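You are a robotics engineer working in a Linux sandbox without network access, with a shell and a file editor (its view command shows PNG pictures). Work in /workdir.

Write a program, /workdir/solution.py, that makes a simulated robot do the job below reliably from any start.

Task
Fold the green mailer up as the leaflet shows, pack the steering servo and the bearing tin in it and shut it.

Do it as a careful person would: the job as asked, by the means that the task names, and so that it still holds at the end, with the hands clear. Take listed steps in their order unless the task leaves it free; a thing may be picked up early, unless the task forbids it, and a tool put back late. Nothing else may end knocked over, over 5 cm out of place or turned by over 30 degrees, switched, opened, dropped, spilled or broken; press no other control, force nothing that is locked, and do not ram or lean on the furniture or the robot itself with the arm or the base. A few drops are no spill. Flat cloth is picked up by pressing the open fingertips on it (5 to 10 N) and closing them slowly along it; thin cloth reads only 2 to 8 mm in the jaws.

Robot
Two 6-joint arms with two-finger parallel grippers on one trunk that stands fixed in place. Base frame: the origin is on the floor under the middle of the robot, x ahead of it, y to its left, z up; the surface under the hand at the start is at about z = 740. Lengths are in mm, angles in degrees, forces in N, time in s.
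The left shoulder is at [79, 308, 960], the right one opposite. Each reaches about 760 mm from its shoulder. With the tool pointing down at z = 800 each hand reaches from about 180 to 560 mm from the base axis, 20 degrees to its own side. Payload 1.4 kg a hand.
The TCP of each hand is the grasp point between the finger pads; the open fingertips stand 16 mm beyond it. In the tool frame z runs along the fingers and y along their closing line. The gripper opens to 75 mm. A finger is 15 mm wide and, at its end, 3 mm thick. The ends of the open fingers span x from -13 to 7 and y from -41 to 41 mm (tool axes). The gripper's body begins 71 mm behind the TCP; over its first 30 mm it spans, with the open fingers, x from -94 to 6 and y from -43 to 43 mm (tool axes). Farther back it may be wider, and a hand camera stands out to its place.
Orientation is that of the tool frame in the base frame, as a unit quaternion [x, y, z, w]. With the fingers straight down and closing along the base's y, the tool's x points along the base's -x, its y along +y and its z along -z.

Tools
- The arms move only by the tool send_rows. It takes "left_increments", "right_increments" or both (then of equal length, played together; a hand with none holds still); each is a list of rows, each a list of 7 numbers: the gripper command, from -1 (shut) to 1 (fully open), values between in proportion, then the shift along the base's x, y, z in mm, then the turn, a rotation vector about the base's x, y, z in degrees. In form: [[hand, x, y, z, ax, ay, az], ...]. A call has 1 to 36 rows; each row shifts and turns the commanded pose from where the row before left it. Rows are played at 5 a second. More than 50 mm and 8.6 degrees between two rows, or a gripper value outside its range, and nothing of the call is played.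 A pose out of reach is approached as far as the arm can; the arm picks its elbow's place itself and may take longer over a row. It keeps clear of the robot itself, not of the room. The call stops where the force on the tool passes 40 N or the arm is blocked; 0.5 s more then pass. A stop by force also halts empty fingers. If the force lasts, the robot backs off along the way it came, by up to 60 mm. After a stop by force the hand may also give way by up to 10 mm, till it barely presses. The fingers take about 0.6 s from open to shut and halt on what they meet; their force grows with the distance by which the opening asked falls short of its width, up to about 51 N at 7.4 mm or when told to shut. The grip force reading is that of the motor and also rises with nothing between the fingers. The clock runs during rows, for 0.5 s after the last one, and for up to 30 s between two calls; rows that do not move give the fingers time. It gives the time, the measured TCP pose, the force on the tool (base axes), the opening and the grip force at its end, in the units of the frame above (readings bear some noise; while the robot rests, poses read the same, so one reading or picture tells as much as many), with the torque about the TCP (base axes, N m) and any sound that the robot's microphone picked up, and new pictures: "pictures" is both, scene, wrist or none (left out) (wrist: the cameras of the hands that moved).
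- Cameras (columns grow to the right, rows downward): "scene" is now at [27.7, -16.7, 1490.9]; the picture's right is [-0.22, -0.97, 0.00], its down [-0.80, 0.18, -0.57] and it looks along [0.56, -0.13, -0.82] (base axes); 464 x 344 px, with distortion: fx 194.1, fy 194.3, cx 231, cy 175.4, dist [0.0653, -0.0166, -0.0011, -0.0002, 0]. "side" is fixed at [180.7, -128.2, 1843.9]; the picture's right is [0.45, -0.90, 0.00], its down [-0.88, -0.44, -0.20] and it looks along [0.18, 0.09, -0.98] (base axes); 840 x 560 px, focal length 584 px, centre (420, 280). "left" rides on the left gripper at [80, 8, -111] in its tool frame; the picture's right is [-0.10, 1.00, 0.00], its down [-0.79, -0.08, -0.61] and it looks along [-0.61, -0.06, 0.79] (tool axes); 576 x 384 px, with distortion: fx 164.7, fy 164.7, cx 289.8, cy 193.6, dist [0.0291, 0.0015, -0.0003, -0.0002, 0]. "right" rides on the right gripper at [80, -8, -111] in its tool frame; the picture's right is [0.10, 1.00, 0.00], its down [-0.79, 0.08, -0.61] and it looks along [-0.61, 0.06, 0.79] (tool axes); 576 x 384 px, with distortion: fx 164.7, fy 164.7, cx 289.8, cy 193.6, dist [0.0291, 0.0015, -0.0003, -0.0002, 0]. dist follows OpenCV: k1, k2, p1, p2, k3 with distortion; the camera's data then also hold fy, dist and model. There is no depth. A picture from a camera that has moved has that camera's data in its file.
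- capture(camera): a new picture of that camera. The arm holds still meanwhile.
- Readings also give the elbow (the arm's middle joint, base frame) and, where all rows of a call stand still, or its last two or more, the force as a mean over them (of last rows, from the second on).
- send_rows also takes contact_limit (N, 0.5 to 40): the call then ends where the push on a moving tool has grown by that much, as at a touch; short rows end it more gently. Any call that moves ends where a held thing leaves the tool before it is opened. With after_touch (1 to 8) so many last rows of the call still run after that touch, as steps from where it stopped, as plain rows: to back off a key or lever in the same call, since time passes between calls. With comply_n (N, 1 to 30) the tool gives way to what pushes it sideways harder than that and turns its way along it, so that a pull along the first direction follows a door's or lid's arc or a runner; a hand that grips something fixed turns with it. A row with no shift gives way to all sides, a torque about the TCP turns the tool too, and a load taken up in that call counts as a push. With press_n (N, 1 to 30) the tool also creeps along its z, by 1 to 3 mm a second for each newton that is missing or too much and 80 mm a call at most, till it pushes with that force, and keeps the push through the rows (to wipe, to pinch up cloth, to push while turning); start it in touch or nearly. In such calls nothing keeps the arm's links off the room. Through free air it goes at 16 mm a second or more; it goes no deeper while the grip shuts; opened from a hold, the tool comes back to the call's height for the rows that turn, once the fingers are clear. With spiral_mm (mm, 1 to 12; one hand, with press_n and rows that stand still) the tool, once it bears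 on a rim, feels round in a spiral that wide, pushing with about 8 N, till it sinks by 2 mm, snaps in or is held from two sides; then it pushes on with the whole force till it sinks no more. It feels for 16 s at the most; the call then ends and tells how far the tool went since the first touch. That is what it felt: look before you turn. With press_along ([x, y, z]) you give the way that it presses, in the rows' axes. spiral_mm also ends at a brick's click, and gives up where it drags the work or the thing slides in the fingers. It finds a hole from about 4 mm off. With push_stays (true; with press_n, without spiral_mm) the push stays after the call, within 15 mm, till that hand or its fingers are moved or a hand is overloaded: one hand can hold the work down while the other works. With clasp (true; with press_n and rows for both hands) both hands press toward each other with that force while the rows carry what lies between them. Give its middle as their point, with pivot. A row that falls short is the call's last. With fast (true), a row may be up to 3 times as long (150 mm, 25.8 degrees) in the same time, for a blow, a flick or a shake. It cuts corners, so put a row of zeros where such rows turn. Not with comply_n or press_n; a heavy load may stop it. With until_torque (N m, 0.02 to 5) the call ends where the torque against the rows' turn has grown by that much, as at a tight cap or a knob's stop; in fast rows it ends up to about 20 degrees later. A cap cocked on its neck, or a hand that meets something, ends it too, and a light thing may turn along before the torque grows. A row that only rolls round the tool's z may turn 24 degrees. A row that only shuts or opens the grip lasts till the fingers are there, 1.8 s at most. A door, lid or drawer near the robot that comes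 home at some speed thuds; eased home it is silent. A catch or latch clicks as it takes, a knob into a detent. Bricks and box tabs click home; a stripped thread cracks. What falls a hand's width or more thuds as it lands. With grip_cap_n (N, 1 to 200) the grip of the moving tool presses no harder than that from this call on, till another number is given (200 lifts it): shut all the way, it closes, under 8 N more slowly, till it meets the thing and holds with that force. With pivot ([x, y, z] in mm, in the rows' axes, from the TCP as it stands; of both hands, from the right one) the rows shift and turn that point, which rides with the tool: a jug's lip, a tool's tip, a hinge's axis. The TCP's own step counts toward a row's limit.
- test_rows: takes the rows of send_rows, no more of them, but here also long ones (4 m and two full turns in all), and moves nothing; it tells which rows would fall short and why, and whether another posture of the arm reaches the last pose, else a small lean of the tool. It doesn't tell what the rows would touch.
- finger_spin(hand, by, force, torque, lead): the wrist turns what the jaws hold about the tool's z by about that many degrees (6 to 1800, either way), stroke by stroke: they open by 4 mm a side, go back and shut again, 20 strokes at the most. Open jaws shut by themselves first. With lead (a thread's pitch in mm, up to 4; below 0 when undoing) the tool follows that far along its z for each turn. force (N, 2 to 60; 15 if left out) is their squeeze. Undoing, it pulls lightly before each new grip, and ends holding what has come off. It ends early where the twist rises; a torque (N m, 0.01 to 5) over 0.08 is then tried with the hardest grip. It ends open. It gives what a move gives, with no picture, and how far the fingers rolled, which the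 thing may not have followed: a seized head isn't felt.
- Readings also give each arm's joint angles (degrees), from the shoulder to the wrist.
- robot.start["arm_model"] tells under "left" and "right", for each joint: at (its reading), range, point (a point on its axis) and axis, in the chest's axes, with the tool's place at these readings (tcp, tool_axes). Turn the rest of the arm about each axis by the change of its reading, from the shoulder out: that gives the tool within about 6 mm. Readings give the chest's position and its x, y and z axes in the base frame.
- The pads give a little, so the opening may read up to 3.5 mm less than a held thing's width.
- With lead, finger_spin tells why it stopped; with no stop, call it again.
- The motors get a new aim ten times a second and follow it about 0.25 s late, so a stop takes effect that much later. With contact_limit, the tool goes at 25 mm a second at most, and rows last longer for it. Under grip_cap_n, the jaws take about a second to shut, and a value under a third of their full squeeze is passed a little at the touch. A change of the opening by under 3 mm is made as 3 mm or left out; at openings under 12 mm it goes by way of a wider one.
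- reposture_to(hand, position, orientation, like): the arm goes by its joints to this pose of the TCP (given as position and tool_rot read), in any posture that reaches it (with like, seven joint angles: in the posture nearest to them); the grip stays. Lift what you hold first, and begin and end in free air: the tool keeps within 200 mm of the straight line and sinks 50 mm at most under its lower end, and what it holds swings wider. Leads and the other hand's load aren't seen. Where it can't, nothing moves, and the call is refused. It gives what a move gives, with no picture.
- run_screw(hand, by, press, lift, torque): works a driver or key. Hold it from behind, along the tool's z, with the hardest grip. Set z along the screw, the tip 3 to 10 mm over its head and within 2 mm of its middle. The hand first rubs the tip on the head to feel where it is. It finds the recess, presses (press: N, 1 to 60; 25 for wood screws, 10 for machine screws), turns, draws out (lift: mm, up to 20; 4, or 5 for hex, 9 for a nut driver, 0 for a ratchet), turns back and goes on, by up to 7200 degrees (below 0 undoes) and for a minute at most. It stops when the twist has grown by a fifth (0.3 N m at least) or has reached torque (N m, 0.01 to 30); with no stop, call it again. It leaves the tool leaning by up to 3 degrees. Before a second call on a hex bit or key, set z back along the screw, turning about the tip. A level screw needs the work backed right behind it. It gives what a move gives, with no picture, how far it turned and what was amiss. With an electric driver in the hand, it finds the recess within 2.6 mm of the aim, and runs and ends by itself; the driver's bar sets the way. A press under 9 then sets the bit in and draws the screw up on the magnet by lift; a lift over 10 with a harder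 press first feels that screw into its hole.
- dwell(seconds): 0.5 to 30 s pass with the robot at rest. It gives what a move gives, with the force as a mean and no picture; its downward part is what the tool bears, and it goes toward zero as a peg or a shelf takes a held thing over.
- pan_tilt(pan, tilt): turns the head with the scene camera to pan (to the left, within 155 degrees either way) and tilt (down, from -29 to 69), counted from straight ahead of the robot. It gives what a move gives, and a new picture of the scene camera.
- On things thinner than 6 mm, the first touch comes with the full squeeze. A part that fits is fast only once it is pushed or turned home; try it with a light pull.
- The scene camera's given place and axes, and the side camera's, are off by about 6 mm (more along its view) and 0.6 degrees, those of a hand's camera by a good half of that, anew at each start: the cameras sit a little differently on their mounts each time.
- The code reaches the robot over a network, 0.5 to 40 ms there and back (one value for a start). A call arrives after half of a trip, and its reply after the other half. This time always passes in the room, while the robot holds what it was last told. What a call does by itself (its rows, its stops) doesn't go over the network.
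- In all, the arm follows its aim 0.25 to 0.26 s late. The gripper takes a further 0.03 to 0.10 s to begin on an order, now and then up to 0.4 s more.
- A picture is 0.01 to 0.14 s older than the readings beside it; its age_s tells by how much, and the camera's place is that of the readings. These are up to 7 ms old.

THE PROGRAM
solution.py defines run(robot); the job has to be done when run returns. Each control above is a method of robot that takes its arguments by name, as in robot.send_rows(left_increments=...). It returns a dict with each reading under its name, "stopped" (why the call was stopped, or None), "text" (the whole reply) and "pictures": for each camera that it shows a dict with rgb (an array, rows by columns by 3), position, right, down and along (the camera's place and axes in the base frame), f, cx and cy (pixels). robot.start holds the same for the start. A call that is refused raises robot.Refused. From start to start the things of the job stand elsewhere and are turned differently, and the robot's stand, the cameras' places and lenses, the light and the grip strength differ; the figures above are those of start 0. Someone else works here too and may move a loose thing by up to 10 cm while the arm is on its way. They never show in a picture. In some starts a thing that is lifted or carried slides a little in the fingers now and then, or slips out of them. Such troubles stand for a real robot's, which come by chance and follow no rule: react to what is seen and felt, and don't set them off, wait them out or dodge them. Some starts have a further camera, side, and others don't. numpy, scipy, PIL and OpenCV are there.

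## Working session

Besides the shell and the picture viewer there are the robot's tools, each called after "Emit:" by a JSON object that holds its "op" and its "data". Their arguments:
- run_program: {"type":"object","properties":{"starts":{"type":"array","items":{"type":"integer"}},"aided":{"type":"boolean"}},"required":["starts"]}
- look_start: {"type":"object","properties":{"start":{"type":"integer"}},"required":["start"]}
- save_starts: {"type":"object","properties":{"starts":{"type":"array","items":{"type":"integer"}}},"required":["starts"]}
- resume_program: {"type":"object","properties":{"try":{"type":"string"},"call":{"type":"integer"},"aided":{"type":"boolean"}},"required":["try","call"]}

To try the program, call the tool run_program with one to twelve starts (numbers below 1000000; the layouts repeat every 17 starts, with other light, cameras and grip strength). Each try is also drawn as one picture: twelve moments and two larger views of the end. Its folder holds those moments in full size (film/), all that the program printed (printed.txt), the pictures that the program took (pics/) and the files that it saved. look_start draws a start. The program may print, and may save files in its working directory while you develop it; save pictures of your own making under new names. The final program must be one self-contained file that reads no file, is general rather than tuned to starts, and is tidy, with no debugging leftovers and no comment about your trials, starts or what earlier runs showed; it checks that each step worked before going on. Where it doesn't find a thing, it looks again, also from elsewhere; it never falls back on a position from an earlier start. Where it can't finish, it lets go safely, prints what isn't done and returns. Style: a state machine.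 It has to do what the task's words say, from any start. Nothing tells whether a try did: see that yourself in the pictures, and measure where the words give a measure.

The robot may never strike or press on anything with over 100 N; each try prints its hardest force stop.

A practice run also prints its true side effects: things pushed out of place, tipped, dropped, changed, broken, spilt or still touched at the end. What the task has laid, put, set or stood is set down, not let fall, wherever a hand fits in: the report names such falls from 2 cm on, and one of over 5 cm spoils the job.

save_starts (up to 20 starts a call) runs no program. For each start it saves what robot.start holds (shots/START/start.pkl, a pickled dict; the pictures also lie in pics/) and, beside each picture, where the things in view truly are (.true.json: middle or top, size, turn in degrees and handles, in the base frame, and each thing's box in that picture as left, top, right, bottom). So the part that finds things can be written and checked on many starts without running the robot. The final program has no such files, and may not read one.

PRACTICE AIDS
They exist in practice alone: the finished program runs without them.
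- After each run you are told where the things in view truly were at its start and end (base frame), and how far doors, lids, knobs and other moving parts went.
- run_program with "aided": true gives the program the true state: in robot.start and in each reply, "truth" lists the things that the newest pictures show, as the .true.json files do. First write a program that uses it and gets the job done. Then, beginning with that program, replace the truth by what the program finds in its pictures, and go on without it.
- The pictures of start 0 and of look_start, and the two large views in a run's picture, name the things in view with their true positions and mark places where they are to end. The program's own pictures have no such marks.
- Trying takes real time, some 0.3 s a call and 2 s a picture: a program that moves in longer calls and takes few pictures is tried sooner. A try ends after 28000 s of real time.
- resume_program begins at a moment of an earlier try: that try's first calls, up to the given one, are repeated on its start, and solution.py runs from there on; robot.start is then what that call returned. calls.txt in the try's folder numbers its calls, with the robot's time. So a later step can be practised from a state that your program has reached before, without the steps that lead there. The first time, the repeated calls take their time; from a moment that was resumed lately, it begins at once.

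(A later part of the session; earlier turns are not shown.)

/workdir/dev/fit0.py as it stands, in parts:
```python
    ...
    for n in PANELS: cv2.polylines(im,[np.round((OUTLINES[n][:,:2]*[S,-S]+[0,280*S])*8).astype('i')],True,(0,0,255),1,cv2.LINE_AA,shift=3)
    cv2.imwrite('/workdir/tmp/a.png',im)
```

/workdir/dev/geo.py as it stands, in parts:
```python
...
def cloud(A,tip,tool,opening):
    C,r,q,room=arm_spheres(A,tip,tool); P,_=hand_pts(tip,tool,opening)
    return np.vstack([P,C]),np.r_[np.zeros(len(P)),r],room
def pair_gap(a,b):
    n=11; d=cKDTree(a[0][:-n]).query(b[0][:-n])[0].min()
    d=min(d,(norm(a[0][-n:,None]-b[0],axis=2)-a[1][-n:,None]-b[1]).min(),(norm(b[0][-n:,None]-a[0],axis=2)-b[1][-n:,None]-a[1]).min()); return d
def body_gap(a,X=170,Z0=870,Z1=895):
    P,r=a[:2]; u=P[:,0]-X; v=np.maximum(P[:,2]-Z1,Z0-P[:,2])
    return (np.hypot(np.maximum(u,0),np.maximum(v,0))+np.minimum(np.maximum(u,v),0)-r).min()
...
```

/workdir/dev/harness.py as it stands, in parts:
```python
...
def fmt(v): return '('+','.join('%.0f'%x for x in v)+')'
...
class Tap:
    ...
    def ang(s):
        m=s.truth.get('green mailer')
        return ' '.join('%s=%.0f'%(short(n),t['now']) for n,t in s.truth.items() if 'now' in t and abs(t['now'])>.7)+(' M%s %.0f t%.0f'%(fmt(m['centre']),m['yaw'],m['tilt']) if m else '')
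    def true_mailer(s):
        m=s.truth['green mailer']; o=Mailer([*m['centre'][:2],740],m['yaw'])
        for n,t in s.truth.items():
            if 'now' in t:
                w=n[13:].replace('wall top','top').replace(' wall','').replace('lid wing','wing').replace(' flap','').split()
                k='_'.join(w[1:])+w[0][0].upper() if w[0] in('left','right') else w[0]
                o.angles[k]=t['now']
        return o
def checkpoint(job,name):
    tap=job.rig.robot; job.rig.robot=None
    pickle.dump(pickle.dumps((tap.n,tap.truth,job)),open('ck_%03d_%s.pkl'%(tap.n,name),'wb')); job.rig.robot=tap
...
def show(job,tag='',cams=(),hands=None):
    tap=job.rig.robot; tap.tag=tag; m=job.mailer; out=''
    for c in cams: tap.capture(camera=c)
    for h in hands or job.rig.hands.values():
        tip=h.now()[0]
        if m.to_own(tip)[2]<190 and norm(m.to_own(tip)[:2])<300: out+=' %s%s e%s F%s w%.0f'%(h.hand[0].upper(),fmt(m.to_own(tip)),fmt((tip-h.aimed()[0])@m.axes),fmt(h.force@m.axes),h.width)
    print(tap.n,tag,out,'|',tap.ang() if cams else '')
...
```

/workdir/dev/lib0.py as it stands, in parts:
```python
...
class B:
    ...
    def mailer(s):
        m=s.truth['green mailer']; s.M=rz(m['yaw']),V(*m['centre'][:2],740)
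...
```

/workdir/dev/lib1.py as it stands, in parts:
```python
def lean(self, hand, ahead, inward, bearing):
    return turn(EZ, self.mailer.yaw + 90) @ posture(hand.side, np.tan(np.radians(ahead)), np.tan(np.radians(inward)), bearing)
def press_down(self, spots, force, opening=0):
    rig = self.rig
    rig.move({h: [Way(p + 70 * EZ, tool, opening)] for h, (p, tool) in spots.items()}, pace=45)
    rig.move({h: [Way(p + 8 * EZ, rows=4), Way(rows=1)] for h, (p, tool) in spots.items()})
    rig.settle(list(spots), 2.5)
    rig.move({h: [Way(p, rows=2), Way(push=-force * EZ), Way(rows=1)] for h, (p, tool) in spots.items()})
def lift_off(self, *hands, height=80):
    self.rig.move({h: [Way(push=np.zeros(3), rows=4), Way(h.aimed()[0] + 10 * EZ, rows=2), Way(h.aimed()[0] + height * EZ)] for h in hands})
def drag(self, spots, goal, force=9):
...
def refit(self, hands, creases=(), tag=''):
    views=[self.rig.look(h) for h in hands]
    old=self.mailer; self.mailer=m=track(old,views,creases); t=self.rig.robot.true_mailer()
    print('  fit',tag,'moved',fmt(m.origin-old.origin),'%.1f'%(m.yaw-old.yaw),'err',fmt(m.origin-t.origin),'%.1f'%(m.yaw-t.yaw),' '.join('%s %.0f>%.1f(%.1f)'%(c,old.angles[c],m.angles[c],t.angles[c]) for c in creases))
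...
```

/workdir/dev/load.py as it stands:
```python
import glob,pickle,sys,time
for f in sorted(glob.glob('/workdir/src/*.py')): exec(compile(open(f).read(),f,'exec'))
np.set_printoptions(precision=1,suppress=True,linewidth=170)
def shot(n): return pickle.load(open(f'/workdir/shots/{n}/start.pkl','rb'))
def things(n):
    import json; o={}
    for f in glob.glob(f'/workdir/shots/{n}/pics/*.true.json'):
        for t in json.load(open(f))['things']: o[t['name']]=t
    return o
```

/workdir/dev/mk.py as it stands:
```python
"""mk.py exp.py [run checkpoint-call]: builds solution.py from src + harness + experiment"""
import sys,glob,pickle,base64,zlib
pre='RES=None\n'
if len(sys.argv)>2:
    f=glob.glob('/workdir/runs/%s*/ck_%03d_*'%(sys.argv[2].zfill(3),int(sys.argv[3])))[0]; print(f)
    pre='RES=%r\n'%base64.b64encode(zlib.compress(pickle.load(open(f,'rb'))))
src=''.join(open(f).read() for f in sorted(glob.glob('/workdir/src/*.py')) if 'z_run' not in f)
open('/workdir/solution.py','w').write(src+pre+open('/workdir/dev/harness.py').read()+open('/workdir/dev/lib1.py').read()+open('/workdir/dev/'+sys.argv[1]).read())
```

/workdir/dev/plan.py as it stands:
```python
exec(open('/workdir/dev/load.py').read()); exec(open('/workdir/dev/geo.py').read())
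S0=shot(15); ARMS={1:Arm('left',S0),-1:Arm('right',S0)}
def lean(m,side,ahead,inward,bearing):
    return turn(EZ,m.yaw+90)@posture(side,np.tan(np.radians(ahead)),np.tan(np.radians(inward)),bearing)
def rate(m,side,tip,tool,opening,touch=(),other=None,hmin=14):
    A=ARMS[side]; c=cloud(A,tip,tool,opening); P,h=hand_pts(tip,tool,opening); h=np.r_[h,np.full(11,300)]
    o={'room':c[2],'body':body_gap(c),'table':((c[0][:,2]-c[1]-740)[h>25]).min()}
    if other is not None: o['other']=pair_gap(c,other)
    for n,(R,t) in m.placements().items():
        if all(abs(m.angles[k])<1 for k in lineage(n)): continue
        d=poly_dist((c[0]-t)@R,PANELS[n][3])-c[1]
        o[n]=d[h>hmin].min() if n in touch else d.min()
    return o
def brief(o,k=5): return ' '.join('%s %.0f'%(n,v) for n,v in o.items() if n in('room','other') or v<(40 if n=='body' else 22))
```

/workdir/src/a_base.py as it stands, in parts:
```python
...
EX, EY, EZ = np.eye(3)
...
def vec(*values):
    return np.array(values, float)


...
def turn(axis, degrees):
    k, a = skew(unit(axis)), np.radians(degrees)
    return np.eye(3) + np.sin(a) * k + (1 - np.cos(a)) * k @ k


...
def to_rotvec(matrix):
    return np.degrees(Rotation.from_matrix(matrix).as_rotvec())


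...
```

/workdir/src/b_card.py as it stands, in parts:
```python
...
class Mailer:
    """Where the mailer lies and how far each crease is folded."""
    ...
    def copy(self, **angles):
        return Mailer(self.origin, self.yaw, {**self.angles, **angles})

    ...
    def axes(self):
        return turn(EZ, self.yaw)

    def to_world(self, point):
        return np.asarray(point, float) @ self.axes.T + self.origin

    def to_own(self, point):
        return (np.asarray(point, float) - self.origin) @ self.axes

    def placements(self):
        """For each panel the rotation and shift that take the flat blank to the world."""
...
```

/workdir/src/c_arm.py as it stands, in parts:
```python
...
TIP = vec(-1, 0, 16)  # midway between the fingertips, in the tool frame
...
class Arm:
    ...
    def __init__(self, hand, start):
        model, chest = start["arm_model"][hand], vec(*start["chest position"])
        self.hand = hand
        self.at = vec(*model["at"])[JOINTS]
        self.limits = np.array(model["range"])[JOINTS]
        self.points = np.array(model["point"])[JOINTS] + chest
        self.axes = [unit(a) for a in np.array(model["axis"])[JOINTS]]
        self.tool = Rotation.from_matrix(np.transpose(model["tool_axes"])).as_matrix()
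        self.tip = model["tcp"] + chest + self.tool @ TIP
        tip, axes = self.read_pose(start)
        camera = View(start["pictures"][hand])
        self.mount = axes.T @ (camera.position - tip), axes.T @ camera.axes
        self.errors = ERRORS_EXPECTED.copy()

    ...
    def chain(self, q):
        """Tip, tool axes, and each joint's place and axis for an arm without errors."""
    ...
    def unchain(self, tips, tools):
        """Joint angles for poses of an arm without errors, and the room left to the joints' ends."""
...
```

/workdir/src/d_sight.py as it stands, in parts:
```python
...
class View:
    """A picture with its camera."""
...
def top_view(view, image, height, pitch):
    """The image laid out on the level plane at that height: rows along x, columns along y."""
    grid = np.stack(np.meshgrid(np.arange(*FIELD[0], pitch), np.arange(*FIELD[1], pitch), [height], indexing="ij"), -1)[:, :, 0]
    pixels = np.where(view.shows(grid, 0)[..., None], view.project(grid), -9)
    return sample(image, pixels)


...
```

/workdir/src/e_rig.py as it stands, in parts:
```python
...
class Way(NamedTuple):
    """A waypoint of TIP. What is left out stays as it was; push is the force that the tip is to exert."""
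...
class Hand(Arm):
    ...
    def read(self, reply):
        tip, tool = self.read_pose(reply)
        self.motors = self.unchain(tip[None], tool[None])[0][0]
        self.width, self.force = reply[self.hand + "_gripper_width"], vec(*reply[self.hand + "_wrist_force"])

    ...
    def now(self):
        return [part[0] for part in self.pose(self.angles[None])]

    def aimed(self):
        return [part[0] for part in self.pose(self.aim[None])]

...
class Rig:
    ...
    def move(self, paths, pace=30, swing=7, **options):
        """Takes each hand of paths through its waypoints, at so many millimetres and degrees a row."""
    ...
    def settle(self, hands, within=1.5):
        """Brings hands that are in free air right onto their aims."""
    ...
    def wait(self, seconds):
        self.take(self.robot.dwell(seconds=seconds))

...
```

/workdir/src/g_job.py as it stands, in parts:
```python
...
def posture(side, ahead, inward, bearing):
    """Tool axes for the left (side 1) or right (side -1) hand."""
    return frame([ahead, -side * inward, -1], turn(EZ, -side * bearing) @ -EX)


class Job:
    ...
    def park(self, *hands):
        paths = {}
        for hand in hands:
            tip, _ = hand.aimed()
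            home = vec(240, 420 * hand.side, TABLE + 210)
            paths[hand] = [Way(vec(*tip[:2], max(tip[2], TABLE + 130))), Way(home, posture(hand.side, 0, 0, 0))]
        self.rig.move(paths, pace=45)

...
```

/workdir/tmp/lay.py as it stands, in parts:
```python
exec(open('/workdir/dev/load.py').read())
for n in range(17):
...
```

```bash
cd /workdir && cat > tmp/p2.py <<'E'
exec(open('/workdir/dev/load.py').read())
ims=[]
for n in range(17):
    S=shot(n); v=View(S['pictures']['scene'])
    t=top_view(v,v.rgb,740,4)[::-1,::-1]
    t=np.ascontiguousarray((255*(t/255)**.8).astype('uint8')[...,::-1])
    for x in (100,300,560,700): cv2.line(t,(0,int((900-x)/4)),(375,int((900-x)/4)),(0,0,255),1)
    cv2.putText(t,str(n),(4,16),0,.6,(0,255,255),2); ims.append(t)
ims+=[0*ims[0]]*3
cv2.imwrite('/workdir/tmp/a.png',np.vstack([np.hstack(ims[i:i+4]) for i in range(0,20,4)]))
E
python3 tmp/p2.py
```

```text
(no output)
```

View /workdir/tmp/a.png

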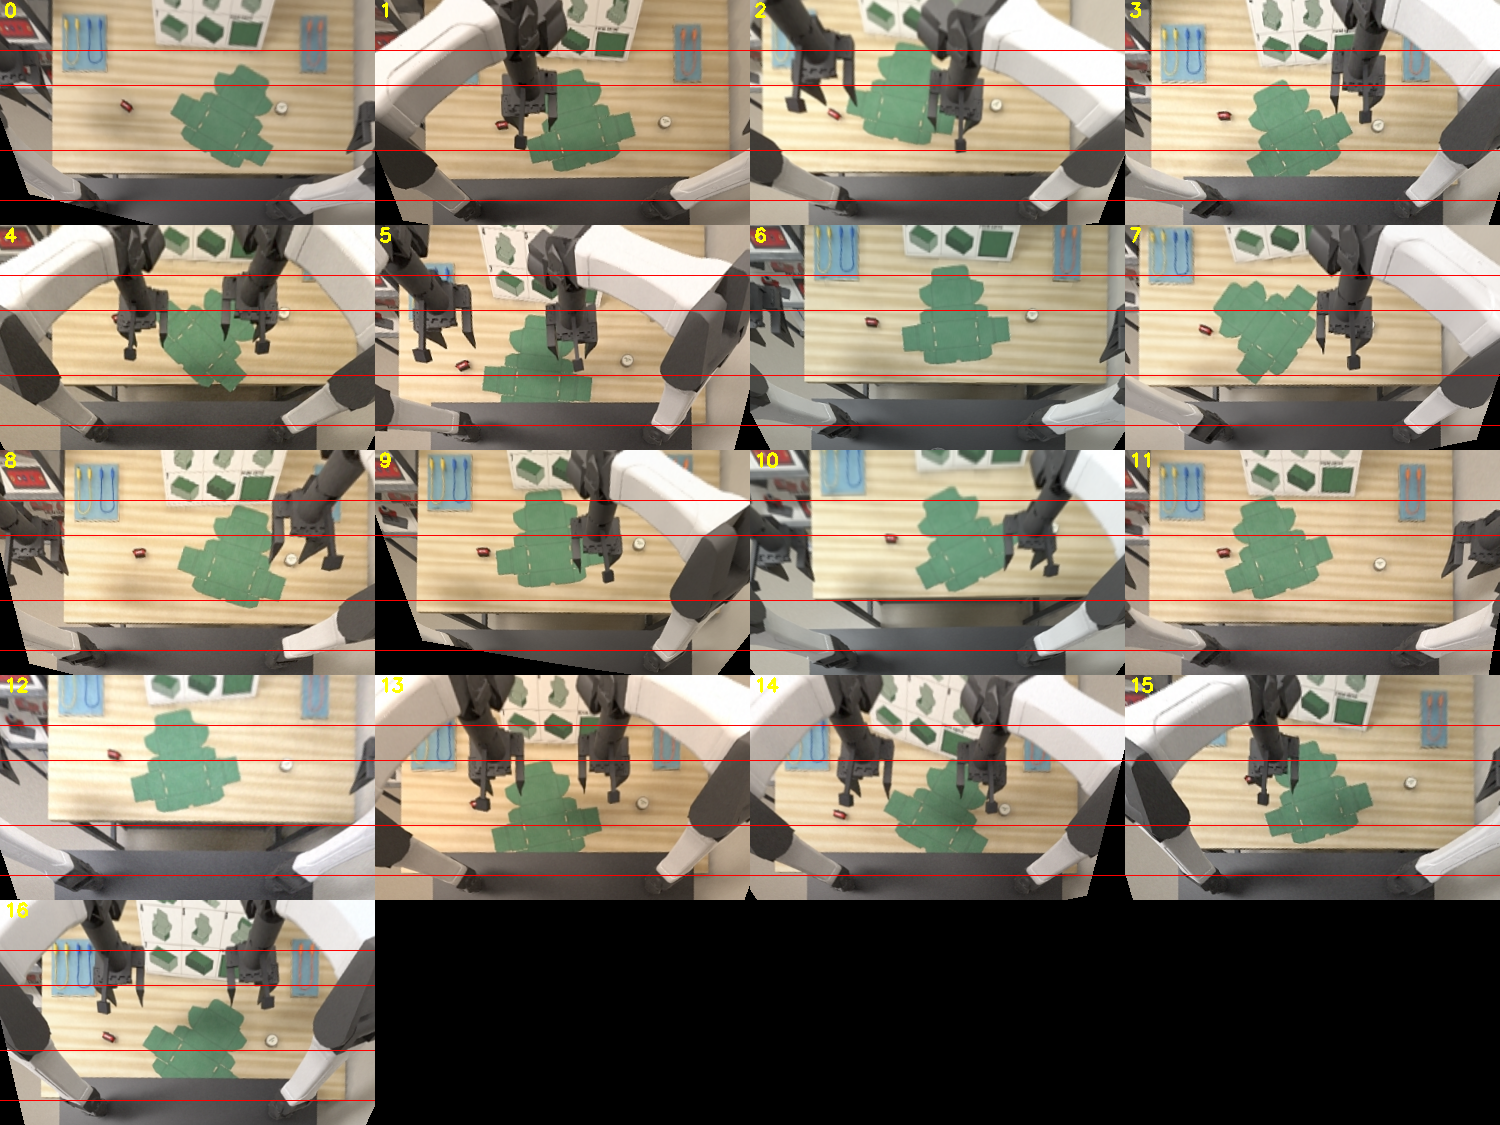

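```bash
cd /workdir
cat >> dev/lib1.py <<'E'
def cheat(job):
    tap=job.rig.robot; tap.capture(camera='scene'); t=tap.true_mailer(); job.mailer=Mailer(t.origin+vec(-7,4,.4),t.yaw,t.angles)
def finger(tool,d,opening):
    "shift from the trailing finger's pad to TIP"
    return tool[:,1]*np.sign(tool[:,1]@d)*opening/2
E
cat > dev/x9.py <<'E'
def experiment(job):
    rig=job.rig; L,R=job.left,job.right; tap=rig.robot
    z=job.mailer.origin[2]
    for N in (12,12):
        m=job.mailer; goal=Mailer([305,0,z],-90)
        drag(job,{h:(m.origin+vec(30,0,0)+turn(EZ,(m.yaw-goal.yaw)/2)@vec(0,100*h.side,3),posture(h.side,0,.45,80)) for h in (L,R)},goal,N)
        cheat(job); refit(job,[L,R])
    m=job.mailer; job.park(R)
    press_down(job,{L:(m.to_world([-20,35,3]),lean(job,L,-5,42,20))},20); show(job,'hold',['left'])
    checkpoint(job,'held')
    e=vec(45,-113,0); H=10; ahead=m.axes[:,1]
    def pose(a,tilt,out=0):
        rot,shift=m.copy(front=a).placements()['front']
        tool=lean(job,R,tilt,0,90)
        return rot@(e-out*EY)+shift+finger(tool,ahead,75),tool,rot[:,1],rot[:,2]
    def rep(t):
        tap.capture(camera='right'); tm=tap.true_mailer(); r,s=tm.placements()['front']; tip,tool=R.now()
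        c=tip-finger(tool,ahead,75)-vec(-7,4,.4)
        print('   ',t,'finger on front',(c-s)@r-e,'e',fmt((tip-R.aimed()[0])@m.axes),'F',fmt(R.force@m.axes),tap.ang())
    p,tool,d,_=pose(0,8,8)
    rig.move({R:[Way(p+60*EZ,tool,75)]}); rig.move({R:[Way(p+8*EZ,rows=4),Way(rows=1)]}); rig.settle([R]); rep('above')
    rig.move({R:[Way(p,rows=2),Way(push=vec(0,0,-3)),Way(p+8*d,push=vec(0,0,-3)+d,rows=4),Way(push=H*d-2*EZ,rows=3),Way(rows=1)],L:[Way(rows=7),Way(push=-20*EZ-.5*H*d,rows=3)]}); rep('edge')
    def arc(a0,a1,k):
        ws=[]
        for a in np.linspace(a0,a1,k+1)[1:]:
            p,tool,d,t=pose(a,np.interp(a,[0,40],[8,12])); ws.append(Way(p,tool,push=H*d+t*np.interp(a,[0,17,25,35],[0,5,5,2]),rows=1))
        rig.move({R:ws}); rep(a1)
    for a0,a1,k in((0,5,2),(5,15,4),(15,25,4),(25,35,3),(35,50,4),(50,70,4),(70,90,4)): arc(a0,a1,k)
    rig.wait(5)
    p=pose(90,12,20)[0]
    rig.move({R:[Way(push=0*d,rows=3),Way(p,rows=3),Way(p+50*EZ)],L:[Way(push=-20*EZ,rows=3)]}); rep('off')
    job.mailer=m.copy(front=45); refit(job,[L,R],['front']); tap.capture(camera='scene')
    checkpoint(job,'cracked')
E
python3 dev/mk.py x9.py 12 40
```

```text
/workdir/runs/012_start15/ck_040_cal.pkl
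```

Emit:
{"op": "resume_program", "data": {"try": "012_start15", "call": 40, "aided": true}}

```text
start 15: the program ran to its end; ended at 101 s after 30 calls; force stops 0; side effects: px mailer is still touched; picture: runs/021_start15/film.png
truly, at the start (base frame, mm): green mailer middle [364.0, -44.0, 741.0], turned -73.0 degrees; steering servo middle [481.0, 223.0, 750.0], turned -75.0 degrees; green mailer inside top [367.0, -43.0, 743.0], turned -73.0 degrees; bearing tin middle [467.0, -410.0, 748.0], turned -74.0 degrees; green mailer left outer wall middle [328.0, 71.0, 741.0], turned to -0.0 degrees (shut 90.0, open 0.0); green mailer left wall top middle [318.0, 102.0, 741.0], turned to 0.0 degrees (shut 90.0, open 0.0); green mailer left inner wall middle [308.0, 133.0, 741.0], turned to 0.0 degrees (shut 90.0, open 0.0); green mailer left back ear middle [409.0, 86.0, 741.0], turned to 0.0 degrees (shut 90.0, open 0.0); green mailer left front ear middle [252.0, 37.0, 741.0], turned to -0.0 degrees (shut 90.0, open 0.0); green mailer back wall middle [443.0, -19.0, 741.0], turned to -0.0 degrees (shut 90.0, open 0.0); green mailer front wall middle [284.0, -69.0, 741.0], turned to 0.0 degrees (shut 90.0, open 0.0); green mailer left lid wing middle [492.0, 102.0, 741.0], turned to 0.0 degrees (shut 90.0, open 0.0); green mailer lid middle [521.0, 5.0, 741.0], turned to -0.0 degrees (shut 90.0, open 0.0); green mailer right outer wall middle [400.0, -159.0, 741.0], turned to -0.0 degrees (shut 90.0, open 0.0); green mailer right back ear middle [475.0, -126.0, 741.0], turned to 0.0 degrees (shut 90.0, open 0.0); green mailer right front ear middle [318.0, -175.0, 741.0], turned to -0.0 degrees (shut 90.0, open 0.0)
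truly, at the end (base frame, mm): green mailer middle [313.0, -9.0, 741.0], turned -88.0 degrees; steering servo middle [481.0, 223.0, 750.0], turned -75.0 degrees; green mailer inside top [317.0, -9.0, 743.0], turned -88.0 degrees; bearing tin middle [467.0, -410.0, 748.0], turned -74.0 degrees; green mailer back wall middle [396.0, -6.0, 741.0], turned to 0.0 degrees (shut 90.0, open 0.0); green mailer left back ear middle [390.0, 105.0, 742.0], turned to 0.1 degrees (shut 90.0, open 0.0); green mailer left outer wall middle [308.0, 111.0, 741.0], turned to 0.0 degrees (shut 90.0, open 0.0); green mailer right front ear middle [235.0, -124.0, 742.0], turned to 0.1 degrees (shut 90.0, open 0.0); green mailer front wall middle [229.0, -13.0, 742.0], turned to 0.2 degrees (shut 90.0, open 0.0); green mailer left wall top middle [307.0, 144.0, 742.0], turned to 0.4 degrees (shut 90.0, open 0.0); green mailer right outer wall middle [317.0, -130.0, 741.0], turned to 0.0 degrees (shut 90.0, open 0.0); green mailer lid middle [478.0, -3.0, 742.0], turned to -0.0 degrees (shut 90.0, open 0.0); green mailer left front ear middle [226.0, 98.0, 742.0], turned to 0.0 degrees (shut 90.0, open 0.0); green mailer left lid wing middle [474.0, 98.0, 742.0], turned to 0.0 degrees (shut 90.0, open 0.0); green mailer right wall top middle [318.0, -163.0, 742.0], turned to 0.6 degrees (shut 90.0, open 0.0); green mailer right back ear middle [399.0, -117.0, 742.0], turned to 0.1 degrees (shut 90.0, open 0.0)
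truly, parts that move: green mailer left outer wall turns from 90 (shut) to 0 (open) degrees: -0 at the start, -0 to -0 on the way, 0 at the end; green mailer left wall top turns from 90 (shut) to 0 (open) degrees: 0 at the start, 0 to 0.4 on the way, 0.4 at the end; green mailer left inner wall turns from 90 (shut) to 0 (open) degrees: 0 at the start, 0 to 0 on the way, -0 at the end; green mailer left back ear turns from 90 (shut) to 0 (open) degrees: 0 at the start, 0 to 0.1 on the way, 0.1 at the end; green mailer left front ear turns from 90 (shut) to 0 (open) degrees: -0 at the start, -0 to -0 on the way, 0 at the end; green mailer back wall turns from 90 (shut) to 0 (open) degrees: -0 at the start, -0 to -0 on the way, 0 at the end; green mailer front wall turns from 90 (shut) to 0 (open) degrees: 0 at the start, 0 to 0.2 on the way, 0.2 at the end; green mailer left lid wing turns from 90 (shut) to 0 (open) degrees: 0 at the start, 0 to 0 on the way, 0 at the end
47 dragged  L(-124,32,4) e(2,0,1) F(5,2,10) w0 R(55,-53,3) e(2,4,0) F(4,7,14) w0 |  M(320,-16,741) -84 t0
  fit  moved (1,1,0) 0.4 err (-6,5,0) 0.4 
59 dragged  L(-103,39,5) e(2,1,2) F(6,-1,12) w0 R(92,7,3) e(-1,3,0) F(2,7,15) w0 |  M(313,-10,741) -88 t0
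  fit  moved (1,0,0) 0.3 err (-6,4,0) 0.3 
69 hold  L(-19,33,5) e(1,-2,2) F(-1,2,20) w0 |  M(313,-9,741) -88 t0
Traceback (most recent call last):
  File "solution.py", line 726, in run
    experiment(job)
    ~~~~~~~~~~^^^^^
  File "solution.py", line 785, in experiment
    rig.move({R:[Way(p+60*EZ,tool,75)]}); rig.move({R:[Way(p+8*EZ,rows=4),Way(rows=1)]}); rig.settle([R]); rep('above')
    ~~~~~~~~^^^^^^^^^^^^^^^^^^^^^^^^^^^^
  File "solution.py", line 563, in move
    self.take(self.robot.send_rows(**parts, **options))
    ~~~~~~~~~^^^^^^^^^^^^^^^^^^^^^^^^^^^^^^^^^^^^^^^^^^
  File "solution.py", line 550, in take
    raise Trouble(reply["stopped"] or short[0])
<run_path>.Trouble: row 14 (row 14: the arm would meet the robot's body; short by 26.0 mm and 6.0 degrees)
```

```bash
cd /workdir
cat > tmp/p1.py <<'E'
exec(open('/workdir/dev/plan.py').read())
for xc,yaw in((330,-45),(390,-45),(340,-35)):
  m=Mailer([xc,0,740],yaw)
  for xs in(65,):
    for a,op,hy in ((0,75,35),(90,75,35),(150,30,85),(-60,5,85)):
        mm=m.copy(front=a if a>=0 else 90); r,s=mm.placements()['front']; p=r@vec(xs,-113 if 0<=a<100 else -95,0)+s
        tool=lean(m,-1,10 if a>=0 else -20,0,90)
        if a<0: p=m.to_world(turn(EX,a)@(m.to_own(p)-vec(0,54,0))+vec(0,54,0))
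        tip=p+tool[:,1]*np.sign(tool[:,1]@m.axes[:,1])*op/2
        c=cloud(ARMS[-1],tip,tool,op)
        best=[]
        for hx in(40,0,-40):
          b=max((min(pair_gap(c,cloud(ARMS[1],m.to_world([hx,hy,3]),lean(m,1,ah,inw,be),0)),5*cloud(ARMS[1],m.to_world([hx,hy,3]),lean(m,1,ah,inw,be),0)[2]),ah,inw,be) for ah in(-40,-25,-10) for inw in(15,30,45) for be in(0,45,90,135))
          best.append('%d: %.0f %s'%(hx,b[0],b[1:]))
        print(xc,yaw,xs,a,'room %.0f body %.0f'%(c[2],body_gap(c)),best)
E
python3 tmp/p1.py
```

```text
330 -45 65 0 room 28 body 54 ['40: 71 (-40, 15, 90)', '0: 80 (-40, 45, 0)', '-40: 92 (-40, 45, 45)']
330 -45 65 90 room 28 body 83 ['40: 38 (-40, 45, 45)', '0: 62 (-40, 45, 0)', '-40: 76 (-40, 45, 0)']
330 -45 65 150 room 28 body 94 ['40: 69 (-40, 15, 90)', '0: 75 (-40, 15, 45)', '-40: 93 (-40, 45, 0)']
330 -45 65 -60 room -99 body 131 ['40: 52 (-25, 45, 0)', '0: 72 (-40, 45, 0)', '-40: 84 (-40, 45, 0)']
390 -45 65 0 room 21 body 108 ['40: 71 (-40, 15, 90)', '0: 80 (-40, 45, 0)', '-40: 92 (-40, 45, 45)']
390 -45 65 90 room 22 body 143 ['40: 38 (-40, 45, 45)', '0: 62 (-40, 45, 0)', '-40: 76 (-40, 45, 0)']
390 -45 65 150 room 22 body 154 ['40: 67 (-40, 45, 45)', '0: 75 (-40, 15, 45)', '-40: 93 (-40, 45, 0)']
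390 -45 65 -60 room -99 body 119 ['40: 52 (-25, 45, 0)', '0: 72 (-40, 45, 0)', '-40: 84 (-40, 45, 0)']
340 -35 65 0 room 13 body 76 ['40: 71 (-40, 15, 90)', '0: 80 (-40, 45, 0)', '-40: 92 (-40, 45, 45)']
340 -35 65 90 room 16 body 101 ['40: 38 (-40, 45, 45)', '0: 62 (-40, 45, 0)', '-40: 76 (-40, 45, 0)']
340 -35 65 150 room 16 body 110 ['40: 69 (-40, 15, 90)', '0: 75 (-40, 15, 45)', '-40: 93 (-40, 45, 0)']
340 -35 65 -60 room -99 body 125 ['40: 56 (-40, 45, 45)', '0: 72 (-40, 45, 0)', '-40: 84 (-40, 45, 0)']
```

```bash
cd /workdir && cat > dev/x9.py <<'E'
def experiment(job):
    rig=job.rig; L,R=job.left,job.right; tap=rig.robot
    z=job.mailer.origin[2]
    for N in (12,12):
        m=job.mailer; goal=Mailer([335,0,z],-45)
        drag(job,{h:(m.origin+vec(0,0,0)+turn(EZ,(m.yaw-goal.yaw)/2)@vec(0,100*h.side,3),posture(h.side,0,.45,80)) for h in (L,R)},goal,N)
        cheat(job); refit(job,[L,R])
    job.park(R); checkpoint(job,'pose1')
    e=vec(65,-113,0); H=10
    for crease,hy,top in(('back',80,60),('front',35,85)):
        m=job.mailer; ahead=m.axes[:,1]
        press_down(job,{L:(m.to_world([35,hy,3]),lean(job,L,-35,25,70))},20); show(job,'hold',['left'])
        def pose(a,tilt,out=0):
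            if crease=='front': rot,shift=m.copy(front=a).placements()['front']
            else: rot=m.axes@turn(-EX,a); shift=m.to_world([0,54,1.5])-rot@vec(0,54,1.5)
            tool=lean(job,R,tilt,0,90)
            return rot@(e-out*EY)+shift+finger(tool,ahead,75),tool,rot[:,1],rot[:,2]
        def rep(t):
            tap.capture(camera='right'); tip,tool=R.now()
            print('   ',t,'e',fmt((tip-R.aimed()[0])@m.axes),'F',fmt(R.force@m.axes),tap.ang())
        p,tool,d,_=pose(0,8,8); k=57/(59 if crease=='front' else 130)
        rig.move({R:[Way(p+40*EZ,tool,75)]}); rig.move({R:[Way(p+8*EZ,rows=4),Way(rows=1)]}); rig.settle([R]); rep('above')
        rig.move({R:[Way(p,rows=2),Way(push=vec(0,0,-3)),Way(p+8*d,push=vec(0,0,-3)+d,rows=4),Way(push=H*d-2*EZ,rows=3),Way(rows=1)],L:[Way(rows=7),Way(push=-20*EZ-.5*H*d,rows=3)]}); rep('edge')
        def arc(a0,a1,n):
            ws=[]
            for a in np.linspace(a0,a1,n+1)[1:]:
                p,tool,d,t=pose(a,np.interp(a,[0,40],[8,12])); ws.append(Way(p,tool,push=H*d+k*t*np.interp(a,[0,17,25,35],[0,5,5,2]),rows=1))
            rig.move({R:ws}); rep(a1)
        for a0,a1,n in((0,5,2),(5,15,4),(15,25,4),(25,35,3),(35,50,4),(50,top,4)): arc(a0,a1,n)
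        tap.capture(camera='scene'); rig.wait(5)
        if crease=='back': arc(top,0,12)
        p,tool,d,_=pose(0 if crease=='back' else top,12,15)
        rig.move({R:[Way(push=0*d,rows=3),Way(p,rows=3),Way(p+40*EZ)],L:[Way(push=-20*EZ,rows=3)]}); rep('off')
        lift_off(job,L,height=60); cheat(job); print(tap.ang())
    refit(job,[L,R],['front','back'])
    checkpoint(job,'cracked')
E
python3 dev/mk.py x9.py 12 40
```

```text
/workdir/runs/012_start15/ck_040_cal.pkl
```

Emit:
{"op": "resume_program", "data": {"try": "012_start15", "call": 40, "aided": true}}

```text
start 15: the program ran to its end; ended at 110 s after 37 calls; force stops 0; side effects: px mailer back is still touched; picture: runs/022_start15/film.png
truly, at the start (base frame, mm): green mailer middle [364.0, -44.0, 741.0], turned -73.0 degrees; steering servo middle [481.0, 223.0, 750.0], turned -75.0 degrees; green mailer inside top [367.0, -43.0, 743.0], turned -73.0 degrees; bearing tin middle [467.0, -410.0, 748.0], turned -74.0 degrees; green mailer left outer wall middle [328.0, 71.0, 741.0], turned to -0.0 degrees (shut 90.0, open 0.0); green mailer left wall top middle [318.0, 102.0, 741.0], turned to 0.0 degrees (shut 90.0, open 0.0); green mailer left inner wall middle [308.0, 133.0, 741.0], turned to 0.0 degrees (shut 90.0, open 0.0); green mailer left back ear middle [409.0, 86.0, 741.0], turned to 0.0 degrees (shut 90.0, open 0.0); green mailer left front ear middle [252.0, 37.0, 741.0], turned to -0.0 degrees (shut 90.0, open 0.0); green mailer back wall middle [443.0, -19.0, 741.0], turned to -0.0 degrees (shut 90.0, open 0.0); green mailer front wall middle [284.0, -69.0, 741.0], turned to 0.0 degrees (shut 90.0, open 0.0); green mailer left lid wing middle [492.0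, 102.0, 741.0], turned to 0.0 degrees (shut 90.0, open 0.0); green mailer lid middle [521.0, 5.0, 741.0], turned to -0.0 degrees (shut 90.0, open 0.0); green mailer right outer wall middle [400.0, -159.0, 741.0], turned to -0.0 degrees (shut 90.0, open 0.0); green mailer right back ear middle [475.0, -126.0, 741.0], turned to 0.0 degrees (shut 90.0, open 0.0); green mailer right front ear middle [318.0, -175.0, 741.0], turned to -0.0 degrees (shut 90.0, open 0.0)
truly, at the end (base frame, mm): green mailer middle [344.0, -8.0, 746.0], turned -49.0 degrees; steering servo middle [471.0, 237.0, 750.0], turned -83.0 degrees; green mailer inside top [347.0, -5.0, 747.0], turned -49.0 degrees; bearing tin middle [467.0, -410.0, 748.0], turned -74.0 degrees; green mailer back wall middle [407.0, 47.0, 742.0], turned to 5.1 degrees (shut 90.0, open 0.0); green mailer right front ear middle [356.0, -145.0, 755.0], turned to 0.5 degrees (shut 90.0, open 0.0); green mailer front wall middle [282.0, -62.0, 755.0], turned to 1.8 degrees (shut 90.0, open 0.0); green mailer lid middle [469.0, 101.0, 742.0], turned to 0.1 degrees (shut 90.0, open 0.0); green mailer right back ear middle [479.0, -38.0, 742.0], turned to 0.1 degrees (shut 90.0, open 0.0); green mailer right outer wall middle [423.0, -98.0, 747.0], turned to 0.6 degrees (shut 90.0, open 0.0); green mailer right lid wing middle [536.0, 25.0, 742.0], turned to 0.1 degrees (shut 90.0, open 0.0); green mailer right wall top middle [445.0, -123.0, 747.0], turned to -0.0 degrees (shut 90.0, open 0.0); green mailer left back ear middle [333.0, 130.0, 742.0], turned to 0.1 degrees (shut 90.0, open 0.0); green mailer right inner wall middle [466.0, -148.0, 747.0], turned to -0.0 degrees (shut 90.0, open 0.0); green mailer left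 lid wing middle [403.0, 177.0, 742.0], turned to 0.1 degrees (shut 90.0, open 0.0); green mailer tuck flap middle [528.0, 152.0, 742.0], turned to -0.0 degrees (shut 90.0, open 0.0)
truly, parts that move: green mailer left outer wall turns from 90 (shut) to 0 (open) degrees: -0 at the start, -0 to 0.1 on the way, 0.1 at the end; green mailer left wall top turns from 90 (shut) to 0 (open) degrees: 0 at the start, 0 to 0.3 on the way, 0.3 at the end; green mailer left inner wall turns from 90 (shut) to 0 (open) degrees: 0 at the start, 0 to 0 on the way, -0 at the end; green mailer left back ear turns from 90 (shut) to 0 (open) degrees: 0 at the start, 0 to 0.1 on the way, 0.1 at the end; green mailer left front ear turns from 90 (shut) to 0 (open) degrees: -0 at the start, -0 to 0.1 on the way, 0.1 at the end; green mailer back wall turns from 90 (shut) to 0 (open) degrees: -0 at the start, -0 to 5.1 on the way, 5.1 at the end; green mailer front wall turns from 90 (shut) to 0 (open) degrees: 0 at the start, 0 to 1.8 on the way, 1.8 at the end; green mailer left lid wing turns from 90 (shut) to 0 (open) degrees: 0 at the start, 0 to 0.1 on the way, 0.1 at the end
47 dragged  L(-139,8,4) e(5,11,1) F(3,6,12) w0 R(62,-24,3) e(8,-9,-0) F(6,-6,14) w0 |  M(350,-17,741) -55 t0
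  fit  moved (1,1,0) -0.1 err (-6,5,0) -0.1 
59 dragged  L(-93,57,4) e(6,5,1) F(6,4,10) w0 R(73,-57,3) e(2,-4,0) F(3,-8,12) w0 |  M(344,-8,741) -49 t0
  fit  moved (1,1,0) 0.1 err (-6,5,0) 0.1 
69 hold  L(35,78,5) e(-0,-2,2) F(-0,1,20) w0 |  M(344,-8,742) -49 t0
    above e (1,0,1) F (-0,-4,3)  M(344,-8,742) -49 t0
    edge e (7,-3,2) F (-1,-11,0)  M(344,-8,742) -49 t0
Traceback (most recent call last):
  File "solution.py", line 726, in run
    experiment(job)
    ~~~~~~~~~~^^^^^
  File "solution.py", line 793, in experiment
    for a0,a1,n in((0,5,2),(5,15,4),(15,25,4),(25,35,3),(35,50,4),(50,top,4)): arc(a0,a1,n)
                                                                               ~~~^^^^^^^^^
  File "solution.py", line 792, in arc
    rig.move({R:ws}); rep(a1)
    ~~~~~~~~^^^^^^^^
  File "solution.py", line 563, in move
    self.take(self.robot.send_rows(**parts, **options))
    ~~~~~~~~~^^^^^^^^^^^^^^^^^^^^^^^^^^^^^^^^^^^^^^^^^^
  File "solution.py", line 550, in take
    raise Trouble(reply["stopped"] or short[0])
<run_path>.Trouble: stopped in row 2 (right hand): the arm was blocked; the commanded pose is now the measured one
```

```bash
cd /workdir && cat > tmp/p3.py <<'E'
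exec(open('/workdir/dev/load.py').read())
L=pickle.load(open(glob.glob('/workdir/runs/022*/log.pkl')[0],'rb'))
for l in L[-3:]: print(l['n'],l['name'],l['r']['text'][:900],'\n')
E
python3 tmp/p3.py; tail -n 5 runs/022_start15/calls.txt | cut -c1-900; ls runs/022_start15; grep -l blocked runs/*/printed.txt
```

```text
75 send_rows time: 108.6
left_position: [427.8, 32.3, 753.8]
left_tool_rot: [0.189, 0.915, -0.356, -0.033]
left_wrist_force: [4.1, 4.8, 20.3]
left_wrist_torque: [-0.06, 0.04, -0.07]
left_gripper_width: 0.0
left_grasp_force: 43.4
left_joint angles: [22.0, 62.1, 0.0, 72.5, 41.0, 48.3, 0.4]
left_elbow: [295.0, 205.0, 1084.1]
right_position: [328.6, -85.1, 775.1]
right_tool_rot: [0.903, -0.409, 0.069, -0.109]
right_wrist_force: [-8.9, -6.8, 0.5]
right_wrist_torque: [-0.07, 0.03, -0.04]
right_gripper_width: 75.0
right_grasp_force: 0.0
right_joint angles: [47.7, 23.7, 0.0, 131.0, 10.9, 93.6, -84.0]
right_elbow: [145.0, -206.9, 1201.9]
left joints allow a turn about the tool's z of: [120.0, -120.0]
right joints allow a turn about the tool's z of: [210.0, -30.0]
chest position: [-0.1, 0.1, 959.9]
chest axes: [[1.0, 0.0, 0.0003], [0.0, 1.0, 0.0], [-0.0003, 0.0, 1.0]]
head pan, tilt: [-12.8, 62.3] 

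76 capture taken 

77 send_rows time: 110.1
left_position: [429.6, 31.4, 756.5]
left_tool_rot: [0.186, 0.913, -0.362, -0.032]
left_wrist_force: [1.3, 1.5, 3.7]
left_wrist_torque: [-0.01, -0.09, -0.05]
left_gripper_width: 0.0
left_grasp_force: 43.5
left_joint angles: [21.8, 62.0, 0.0, 72.2, 41.1, 47.7, 0.6]
left_elbow: [295.0, 206.0, 1084.1]
right_position: [325.0, -83.5, 790.2]
right_tool_rot: [0.902, -0.411, 0.063, -0.115]
right_wrist_force: [-0.7, 1.2, -0.2]
right_wrist_torque: [0.05, 0.02, 0.0]
right_gripper_width: 75.0
right_grasp_force: 0.1
right_joint angles: [48.0, 20.3, 0.0, 130.9, 14.0, 92.9, -83.4]
right_elbow: [135.0, -217.1, 1208.0]
right joints allow a turn about the tool's z of: [210.0, -30.0]
chest position: [0.1, 0.1, 959.9]
chest axes: [[1.0, 0.0, 0.0001], [0.0, 1.0, 0.0], [-0.0001, 0.0, 1.0]]
head pan, tilt: [-12.8, 62.3]
stops so far: 1
stopped in row 2 (right hand): the arm was blocked; the commande 

73 105.8 s send_rows
74 105.8 s capture
75 108.6 s send_rows
76 108.7 s capture
77 110.1 s send_rows
calls.txt
ck_064_pose1.pkl
film
film.png
log.pkl
pics
printed.txt
solution.py
runs/022_start15/printed.txt
```

```bash
cd /workdir && cat > dev/x10.py <<'E'
def experiment(job):
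    rig=job.rig; L,R=job.left,job.right; tap=rig.robot
    lift_off(job,L); job.park(L)
    def lag(h):
        tip,tool=[x[0] for x in h.chain(h.motors[None])[:2]]; qc=h.unchain(h.sent[0][None],h.sent[1][None])[0][0]
        tcp=(h.sent[0]-h.sent[1]@TIP)-(tip-tool@TIP)
        return 'tcp %.0f rot %.1f'%(norm(tcp),norm(to_rotvec(h.sent[1]@tool.T)))+' q '+str(qc-h.motors)
    for d,N in((vec(1,0,0),20),(vec(0,1,0),20),(vec(-1,0,0),20)):
        press_down(job,{R:(vec(360,-300,740),posture(-1,0,0,0))},N); print(d,lag(R)); last=''
        try:
            for H in range(4,19):
                rig.move({R:[Way(push=H*d-N*EZ,rows=2)]}); last='H %d '%H+lag(R)+fmt(R.now()[0])
                if H%4==0: print('  ',last)
        except Trouble as t: print('  last',last,'->',H,str(t)[:60])
        lift_off(job,R)
E
python3 dev/mk.py x10.py 22 64
```

```text
/workdir/runs/022_start15/ck_064_pose1.pkl
```

Emit:
{"op": "resume_program", "data": {"try": "022_start15", "call": 64}}

```text
start 15: the program ran to its end; ended at 170 s after 68 calls; force stops 0; side effects: none; picture: runs/023_start15/film.png
truly, at the start (base frame, mm): green mailer middle [364.0, -44.0, 741.0], turned -73.0 degrees; steering servo middle [481.0, 223.0, 750.0], turned -75.0 degrees; green mailer inside top [367.0, -43.0, 743.0], turned -73.0 degrees; bearing tin middle [467.0, -410.0, 748.0], turned -74.0 degrees; green mailer left outer wall middle [328.0, 71.0, 741.0], turned to -0.0 degrees (shut 90.0, open 0.0); green mailer left wall top middle [318.0, 102.0, 741.0], turned to 0.0 degrees (shut 90.0, open 0.0); green mailer left inner wall middle [308.0, 133.0, 741.0], turned to 0.0 degrees (shut 90.0, open 0.0); green mailer left back ear middle [409.0, 86.0, 741.0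], turned to 0.0 degrees (shut 90.0, open 0.0); green mailer left front ear middle [252.0, 37.0, 741.0], turned to -0.0 degrees (shut 90.0, open 0.0); green mailer back wall middle [443.0, -19.0, 741.0], turned to -0.0 degrees (shut 90.0, open 0.0); green mailer front wall middle [284.0, -69.0, 741.0], turned to 0.0 degrees (shut 90.0, open 0.0); green mailer left lid wing middle [492.0, 102.0, 741.0], turned to 0.0 degrees (shut 90.0, open 0.0); green mailer lid middle [521.0, 5.0, 741.0], turned to -0.0 degrees (shut 90.0, open 0.0); green mailer right outer wall middle [400.0, -159.0, 741.0], turned to -0.0 degrees (shut 90.0, open 0.0); green mailer right back ear middle [475.0, -126.0, 741.0], turned to 0.0 degrees (shut 90.0, open 0.0); green mailer right front ear middle [318.0, -175.0, 741.0], turned to -0.0 degrees (shut 90.0, open 0.0)
truly, at the end (base frame, mm): green mailer middle [344.0, -8.0, 742.0], turned -49.0 degrees; steering servo middle [471.0, 236.0, 750.0], turned -83.0 degrees; green mailer inside top [347.0, -5.0, 743.0], turned -49.0 degrees; bearing tin middle [467.0, -410.0, 748.0], turned -74.0 degrees; green mailer right front ear middle [355.0, -145.0, 742.0], turned to 0.5 degrees (shut 90.0, open 0.0); green mailer right inner wall middle [466.0, -148.0, 742.0], turned to -0.0 degrees (shut 90.0, open 0.0); green mailer right wall top middle [445.0, -123.0, 742.0], turned to 0.0 degrees (shut 90.0, open 0.0); green mailer right outer wall middle [423.0, -98.0, 742.0], turned to 0.0 degrees (shut 90.0, open 0.0); green mailer front wall middle [281.0, -62.0, 742.0], turned to 0.0 degrees (shut 90.0, open 0.0); green mailer right back ear middle [479.0, -37.0, 742.0], turned to 0.1 degrees (shut 90.0, open 0.0); green mailer back wall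 middle [407.0, 47.0, 741.0], turned to -0.0 degrees (shut 90.0, open 0.0); green mailer left lid wing middle [403.0, 178.0, 742.0], turned to 0.1 degrees (shut 90.0, open 0.0); green mailer left inner wall middle [222.0, 133.0, 742.0], turned to -0.0 degrees (shut 90.0, open 0.0); green mailer left front ear middle [209.0, 22.0, 742.0], turned to 0.1 degrees (shut 90.0, open 0.0); green mailer left back ear middle [333.0, 130.0, 742.0], turned to 0.0 degrees (shut 90.0, open 0.0); green mailer right lid wing middle [536.0, 25.0, 742.0], turned to 0.0 degrees (shut 90.0, open 0.0)
truly, parts that move: green mailer left outer wall turns from 90 (shut) to 0 (open) degrees: -0 at the start, -0 to 0.1 on the way, 0.1 at the end; green mailer left wall top turns from 90 (shut) to 0 (open) degrees: 0 at the start, 0 to 0.3 on the way, 0.3 at the end; green mailer left inner wall turns from 90 (shut) to 0 (open) degrees: 0 at the start, 0 to 0 on the way, -0 at the end; green mailer left back ear turns from 90 (shut) to 0 (open) degrees: 0 at the start, 0 to 0.1 on the way, 0 at the end; green mailer left front ear turns from 90 (shut) to 0 (open) degrees: -0 at the start, -0 to 0.1 on the way, 0.1 at the end; green mailer back wall turns from 90 (shut) to 0 (open) degrees: -0 at the start, -0 to -0 on the way, -0 at the end; green mailer front wall turns from 90 (shut) to 0 (open) degrees: 0 at the start, 0 to 0.1 on the way, 0 at the end; green mailer left lid wing turns from 90 (shut) to 0 (open) degrees: 0 at the start, 0 to 0.1 on the way, 0.1 at the end
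[1. 0. 0.] tcp 41 rot 5.3 q [ 0.3  4.8  2.4 -2.  -0.7  0.6]
   H 4 tcp 26 rot 1.1 q [ 0.3  4.3  1.  -6.  -0.8  0.5](352,-299,738)
   H 8 tcp 33 rot 5.6 q [ 0.3  3.6  0.  -9.2 -0.7  0.6](350,-299,739)
   H 12 tcp 57 rot 12.0 q [  0.3   3.   -1.1 -13.8  -0.7   0.6](347,-299,740)
   H 16 tcp 86 rot 18.1 q [  0.3   2.5  -2.4 -18.2  -0.8   0.6](345,-299,741)
[0. 1. 0.] tcp 33 rot 4.2 q [ 0.3  4.2  1.6 -1.8 -0.9 -0.3]
   H 4 tcp 37 rot 6.0 q [ 1.   4.3  1.5 -1.2 -3.8  0.6](362,-298,738)
   H 8 tcp 48 rot 9.2 q [ 1.7  4.1  1.7  0.3 -6.8  1.4](363,-298,738)
   H 12 tcp 57 rot 11.7 q [ 2.4  4.   2.   0.  -9.9  2.4](363,-298,738)
   H 16 tcp 66 rot 14.4 q [  3.1   4.    2.    0.3 -12.7   3.2](362,-298,738)
[-1.  0.  0.] tcp 34 rot 4.3 q [ 0.1  4.4  1.6 -1.9 -0.9 -0.4]
   H 4 tcp 59 rot 10.6 q [ 0.1  4.8  3.1  2.6 -0.8 -0.4](363,-299,737)
   H 8 tcp 90 rot 18.1 q [ 0.   5.2  4.3  8.6 -0.7 -0.6](363,-298,736)
   H 12 tcp 119 rot 24.5 q [-0.1  5.6  5.7 13.2 -0.5 -0.5](365,-298,735)
   H 16 tcp 146 rot 31.1 q [-0.1  6.2  7.  17.8 -0.3 -0.5](367,-297,734)
  last H 17 tcp 153 rot 32.8 q [-0.1  6.4  7.3 19.1 -0.2 -0.5](368,-297,734) -> 18 stopped in row 2 (right hand): the arm was blocked (hand on
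```

```bash
cd /workdir && cat > dev/replay.py <<'E'
"""replay.py RUN : re-runs runs/RUN/solution.py against its logged replies; CALLS holds (name, kwargs, reply)"""
import sys,glob,pickle,os,types,io,contextlib
d=glob.glob('/workdir/runs/%03d_*'%int(sys.argv[1]))[int(sys.argv[2]) if len(sys.argv)>2 else 0]
LOG=pickle.load(open(d+'/log.pkl','rb')); CALLS=[]
class Fake:
    start=LOG[0]['r']; Refused=type('Refused',(Exception,),{}); i=0
    def __getattr__(s,name):
        def f(**k):
            s.i+=1; l=LOG[s.i]; assert l['name']==name,(l['name'],name); CALLS.append((l['n'],name,k,l['r'])); return l['r']
        return f
os.chdir('/workdir/tmp'); G={'__name__':'sol'}; exec(open(d+'/solution.py').read(),G)
with contextlib.redirect_stdout(io.StringIO()): G['run'](Fake())
E
cat > tmp/p3.py <<'E'
exec(open('/workdir/dev/replay.py').read())
import numpy as np
np.set_printoptions(precision=1,suppress=True,linewidth=170)
for n,name,k,r in CALLS[-3:]:
    if name=='send_rows': print(n,np.array(k['right_increments']),r['stopped'])
L=pickle.load(open(glob.glob('/workdir/runs/023*/log.pkl')[0],'rb'))
print([l['r']['stopped'] for l in L if l['r'].get('stopped')])
print(LOG[0]['r'].get('arm_model',{}).keys())
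S=pickle.load(open('/workdir/shots/15/start.pkl','rb')); print(S['arm_model']['right']['range'])
E
python3 tmp/p3.py 22
```

```text
75 [[ 1.   5.1  6.  -2.6  1.4 -1.3  0. ]
 [ 1.   0.2  0.5 -4.1  0.  -0.   0. ]
 [ 1.  -7.5 -5.6 -6.8 -1.   1.8 -0. ]
 [ 1.   1.2  0.4  0.4 -0.4  0.3  0.2]
 [ 1.   0.1 -0.3 -0.2 -0.5  0.4  0.3]
 [ 1.   2.6  2.5  0.6  0.2 -0.2  0.3]
 [ 1.   2.8  2.8  0.6  0.2 -0.3  0.3]
 [ 1.  16.4 17.1 10.8  3.3 -3.6  0.7]
 [ 1.  15.9 16.6 12.7  3.3 -3.6  0.7]
 [ 1.  15.3 16.  14.6  3.3 -3.7  0.7]
 [ 1.   0.   0.   0.   0.   0.   0. ]] None
77 [[ 1.  -0.8 -2.8 20.3  1.4 -1.9 -0.1]
 [ 1.   3.9  4.  12.6  0.8 -0.8 -0. ]] stopped in row 2 (right hand): the arm was blocked; the commanded pose is now the measured one
['stopped in row 2 (right hand): the arm was blocked (hand on something outside); the commanded pose is now the measured one']
dict_keys(['left', 'right'])
[[-148.0, 173.0], [-88.0, 118.0], [0.0, 0.0], [2.0, 175.0], [-88.0, 88.0], [2.0, 178.0], [-118.0, 118.0]]
```

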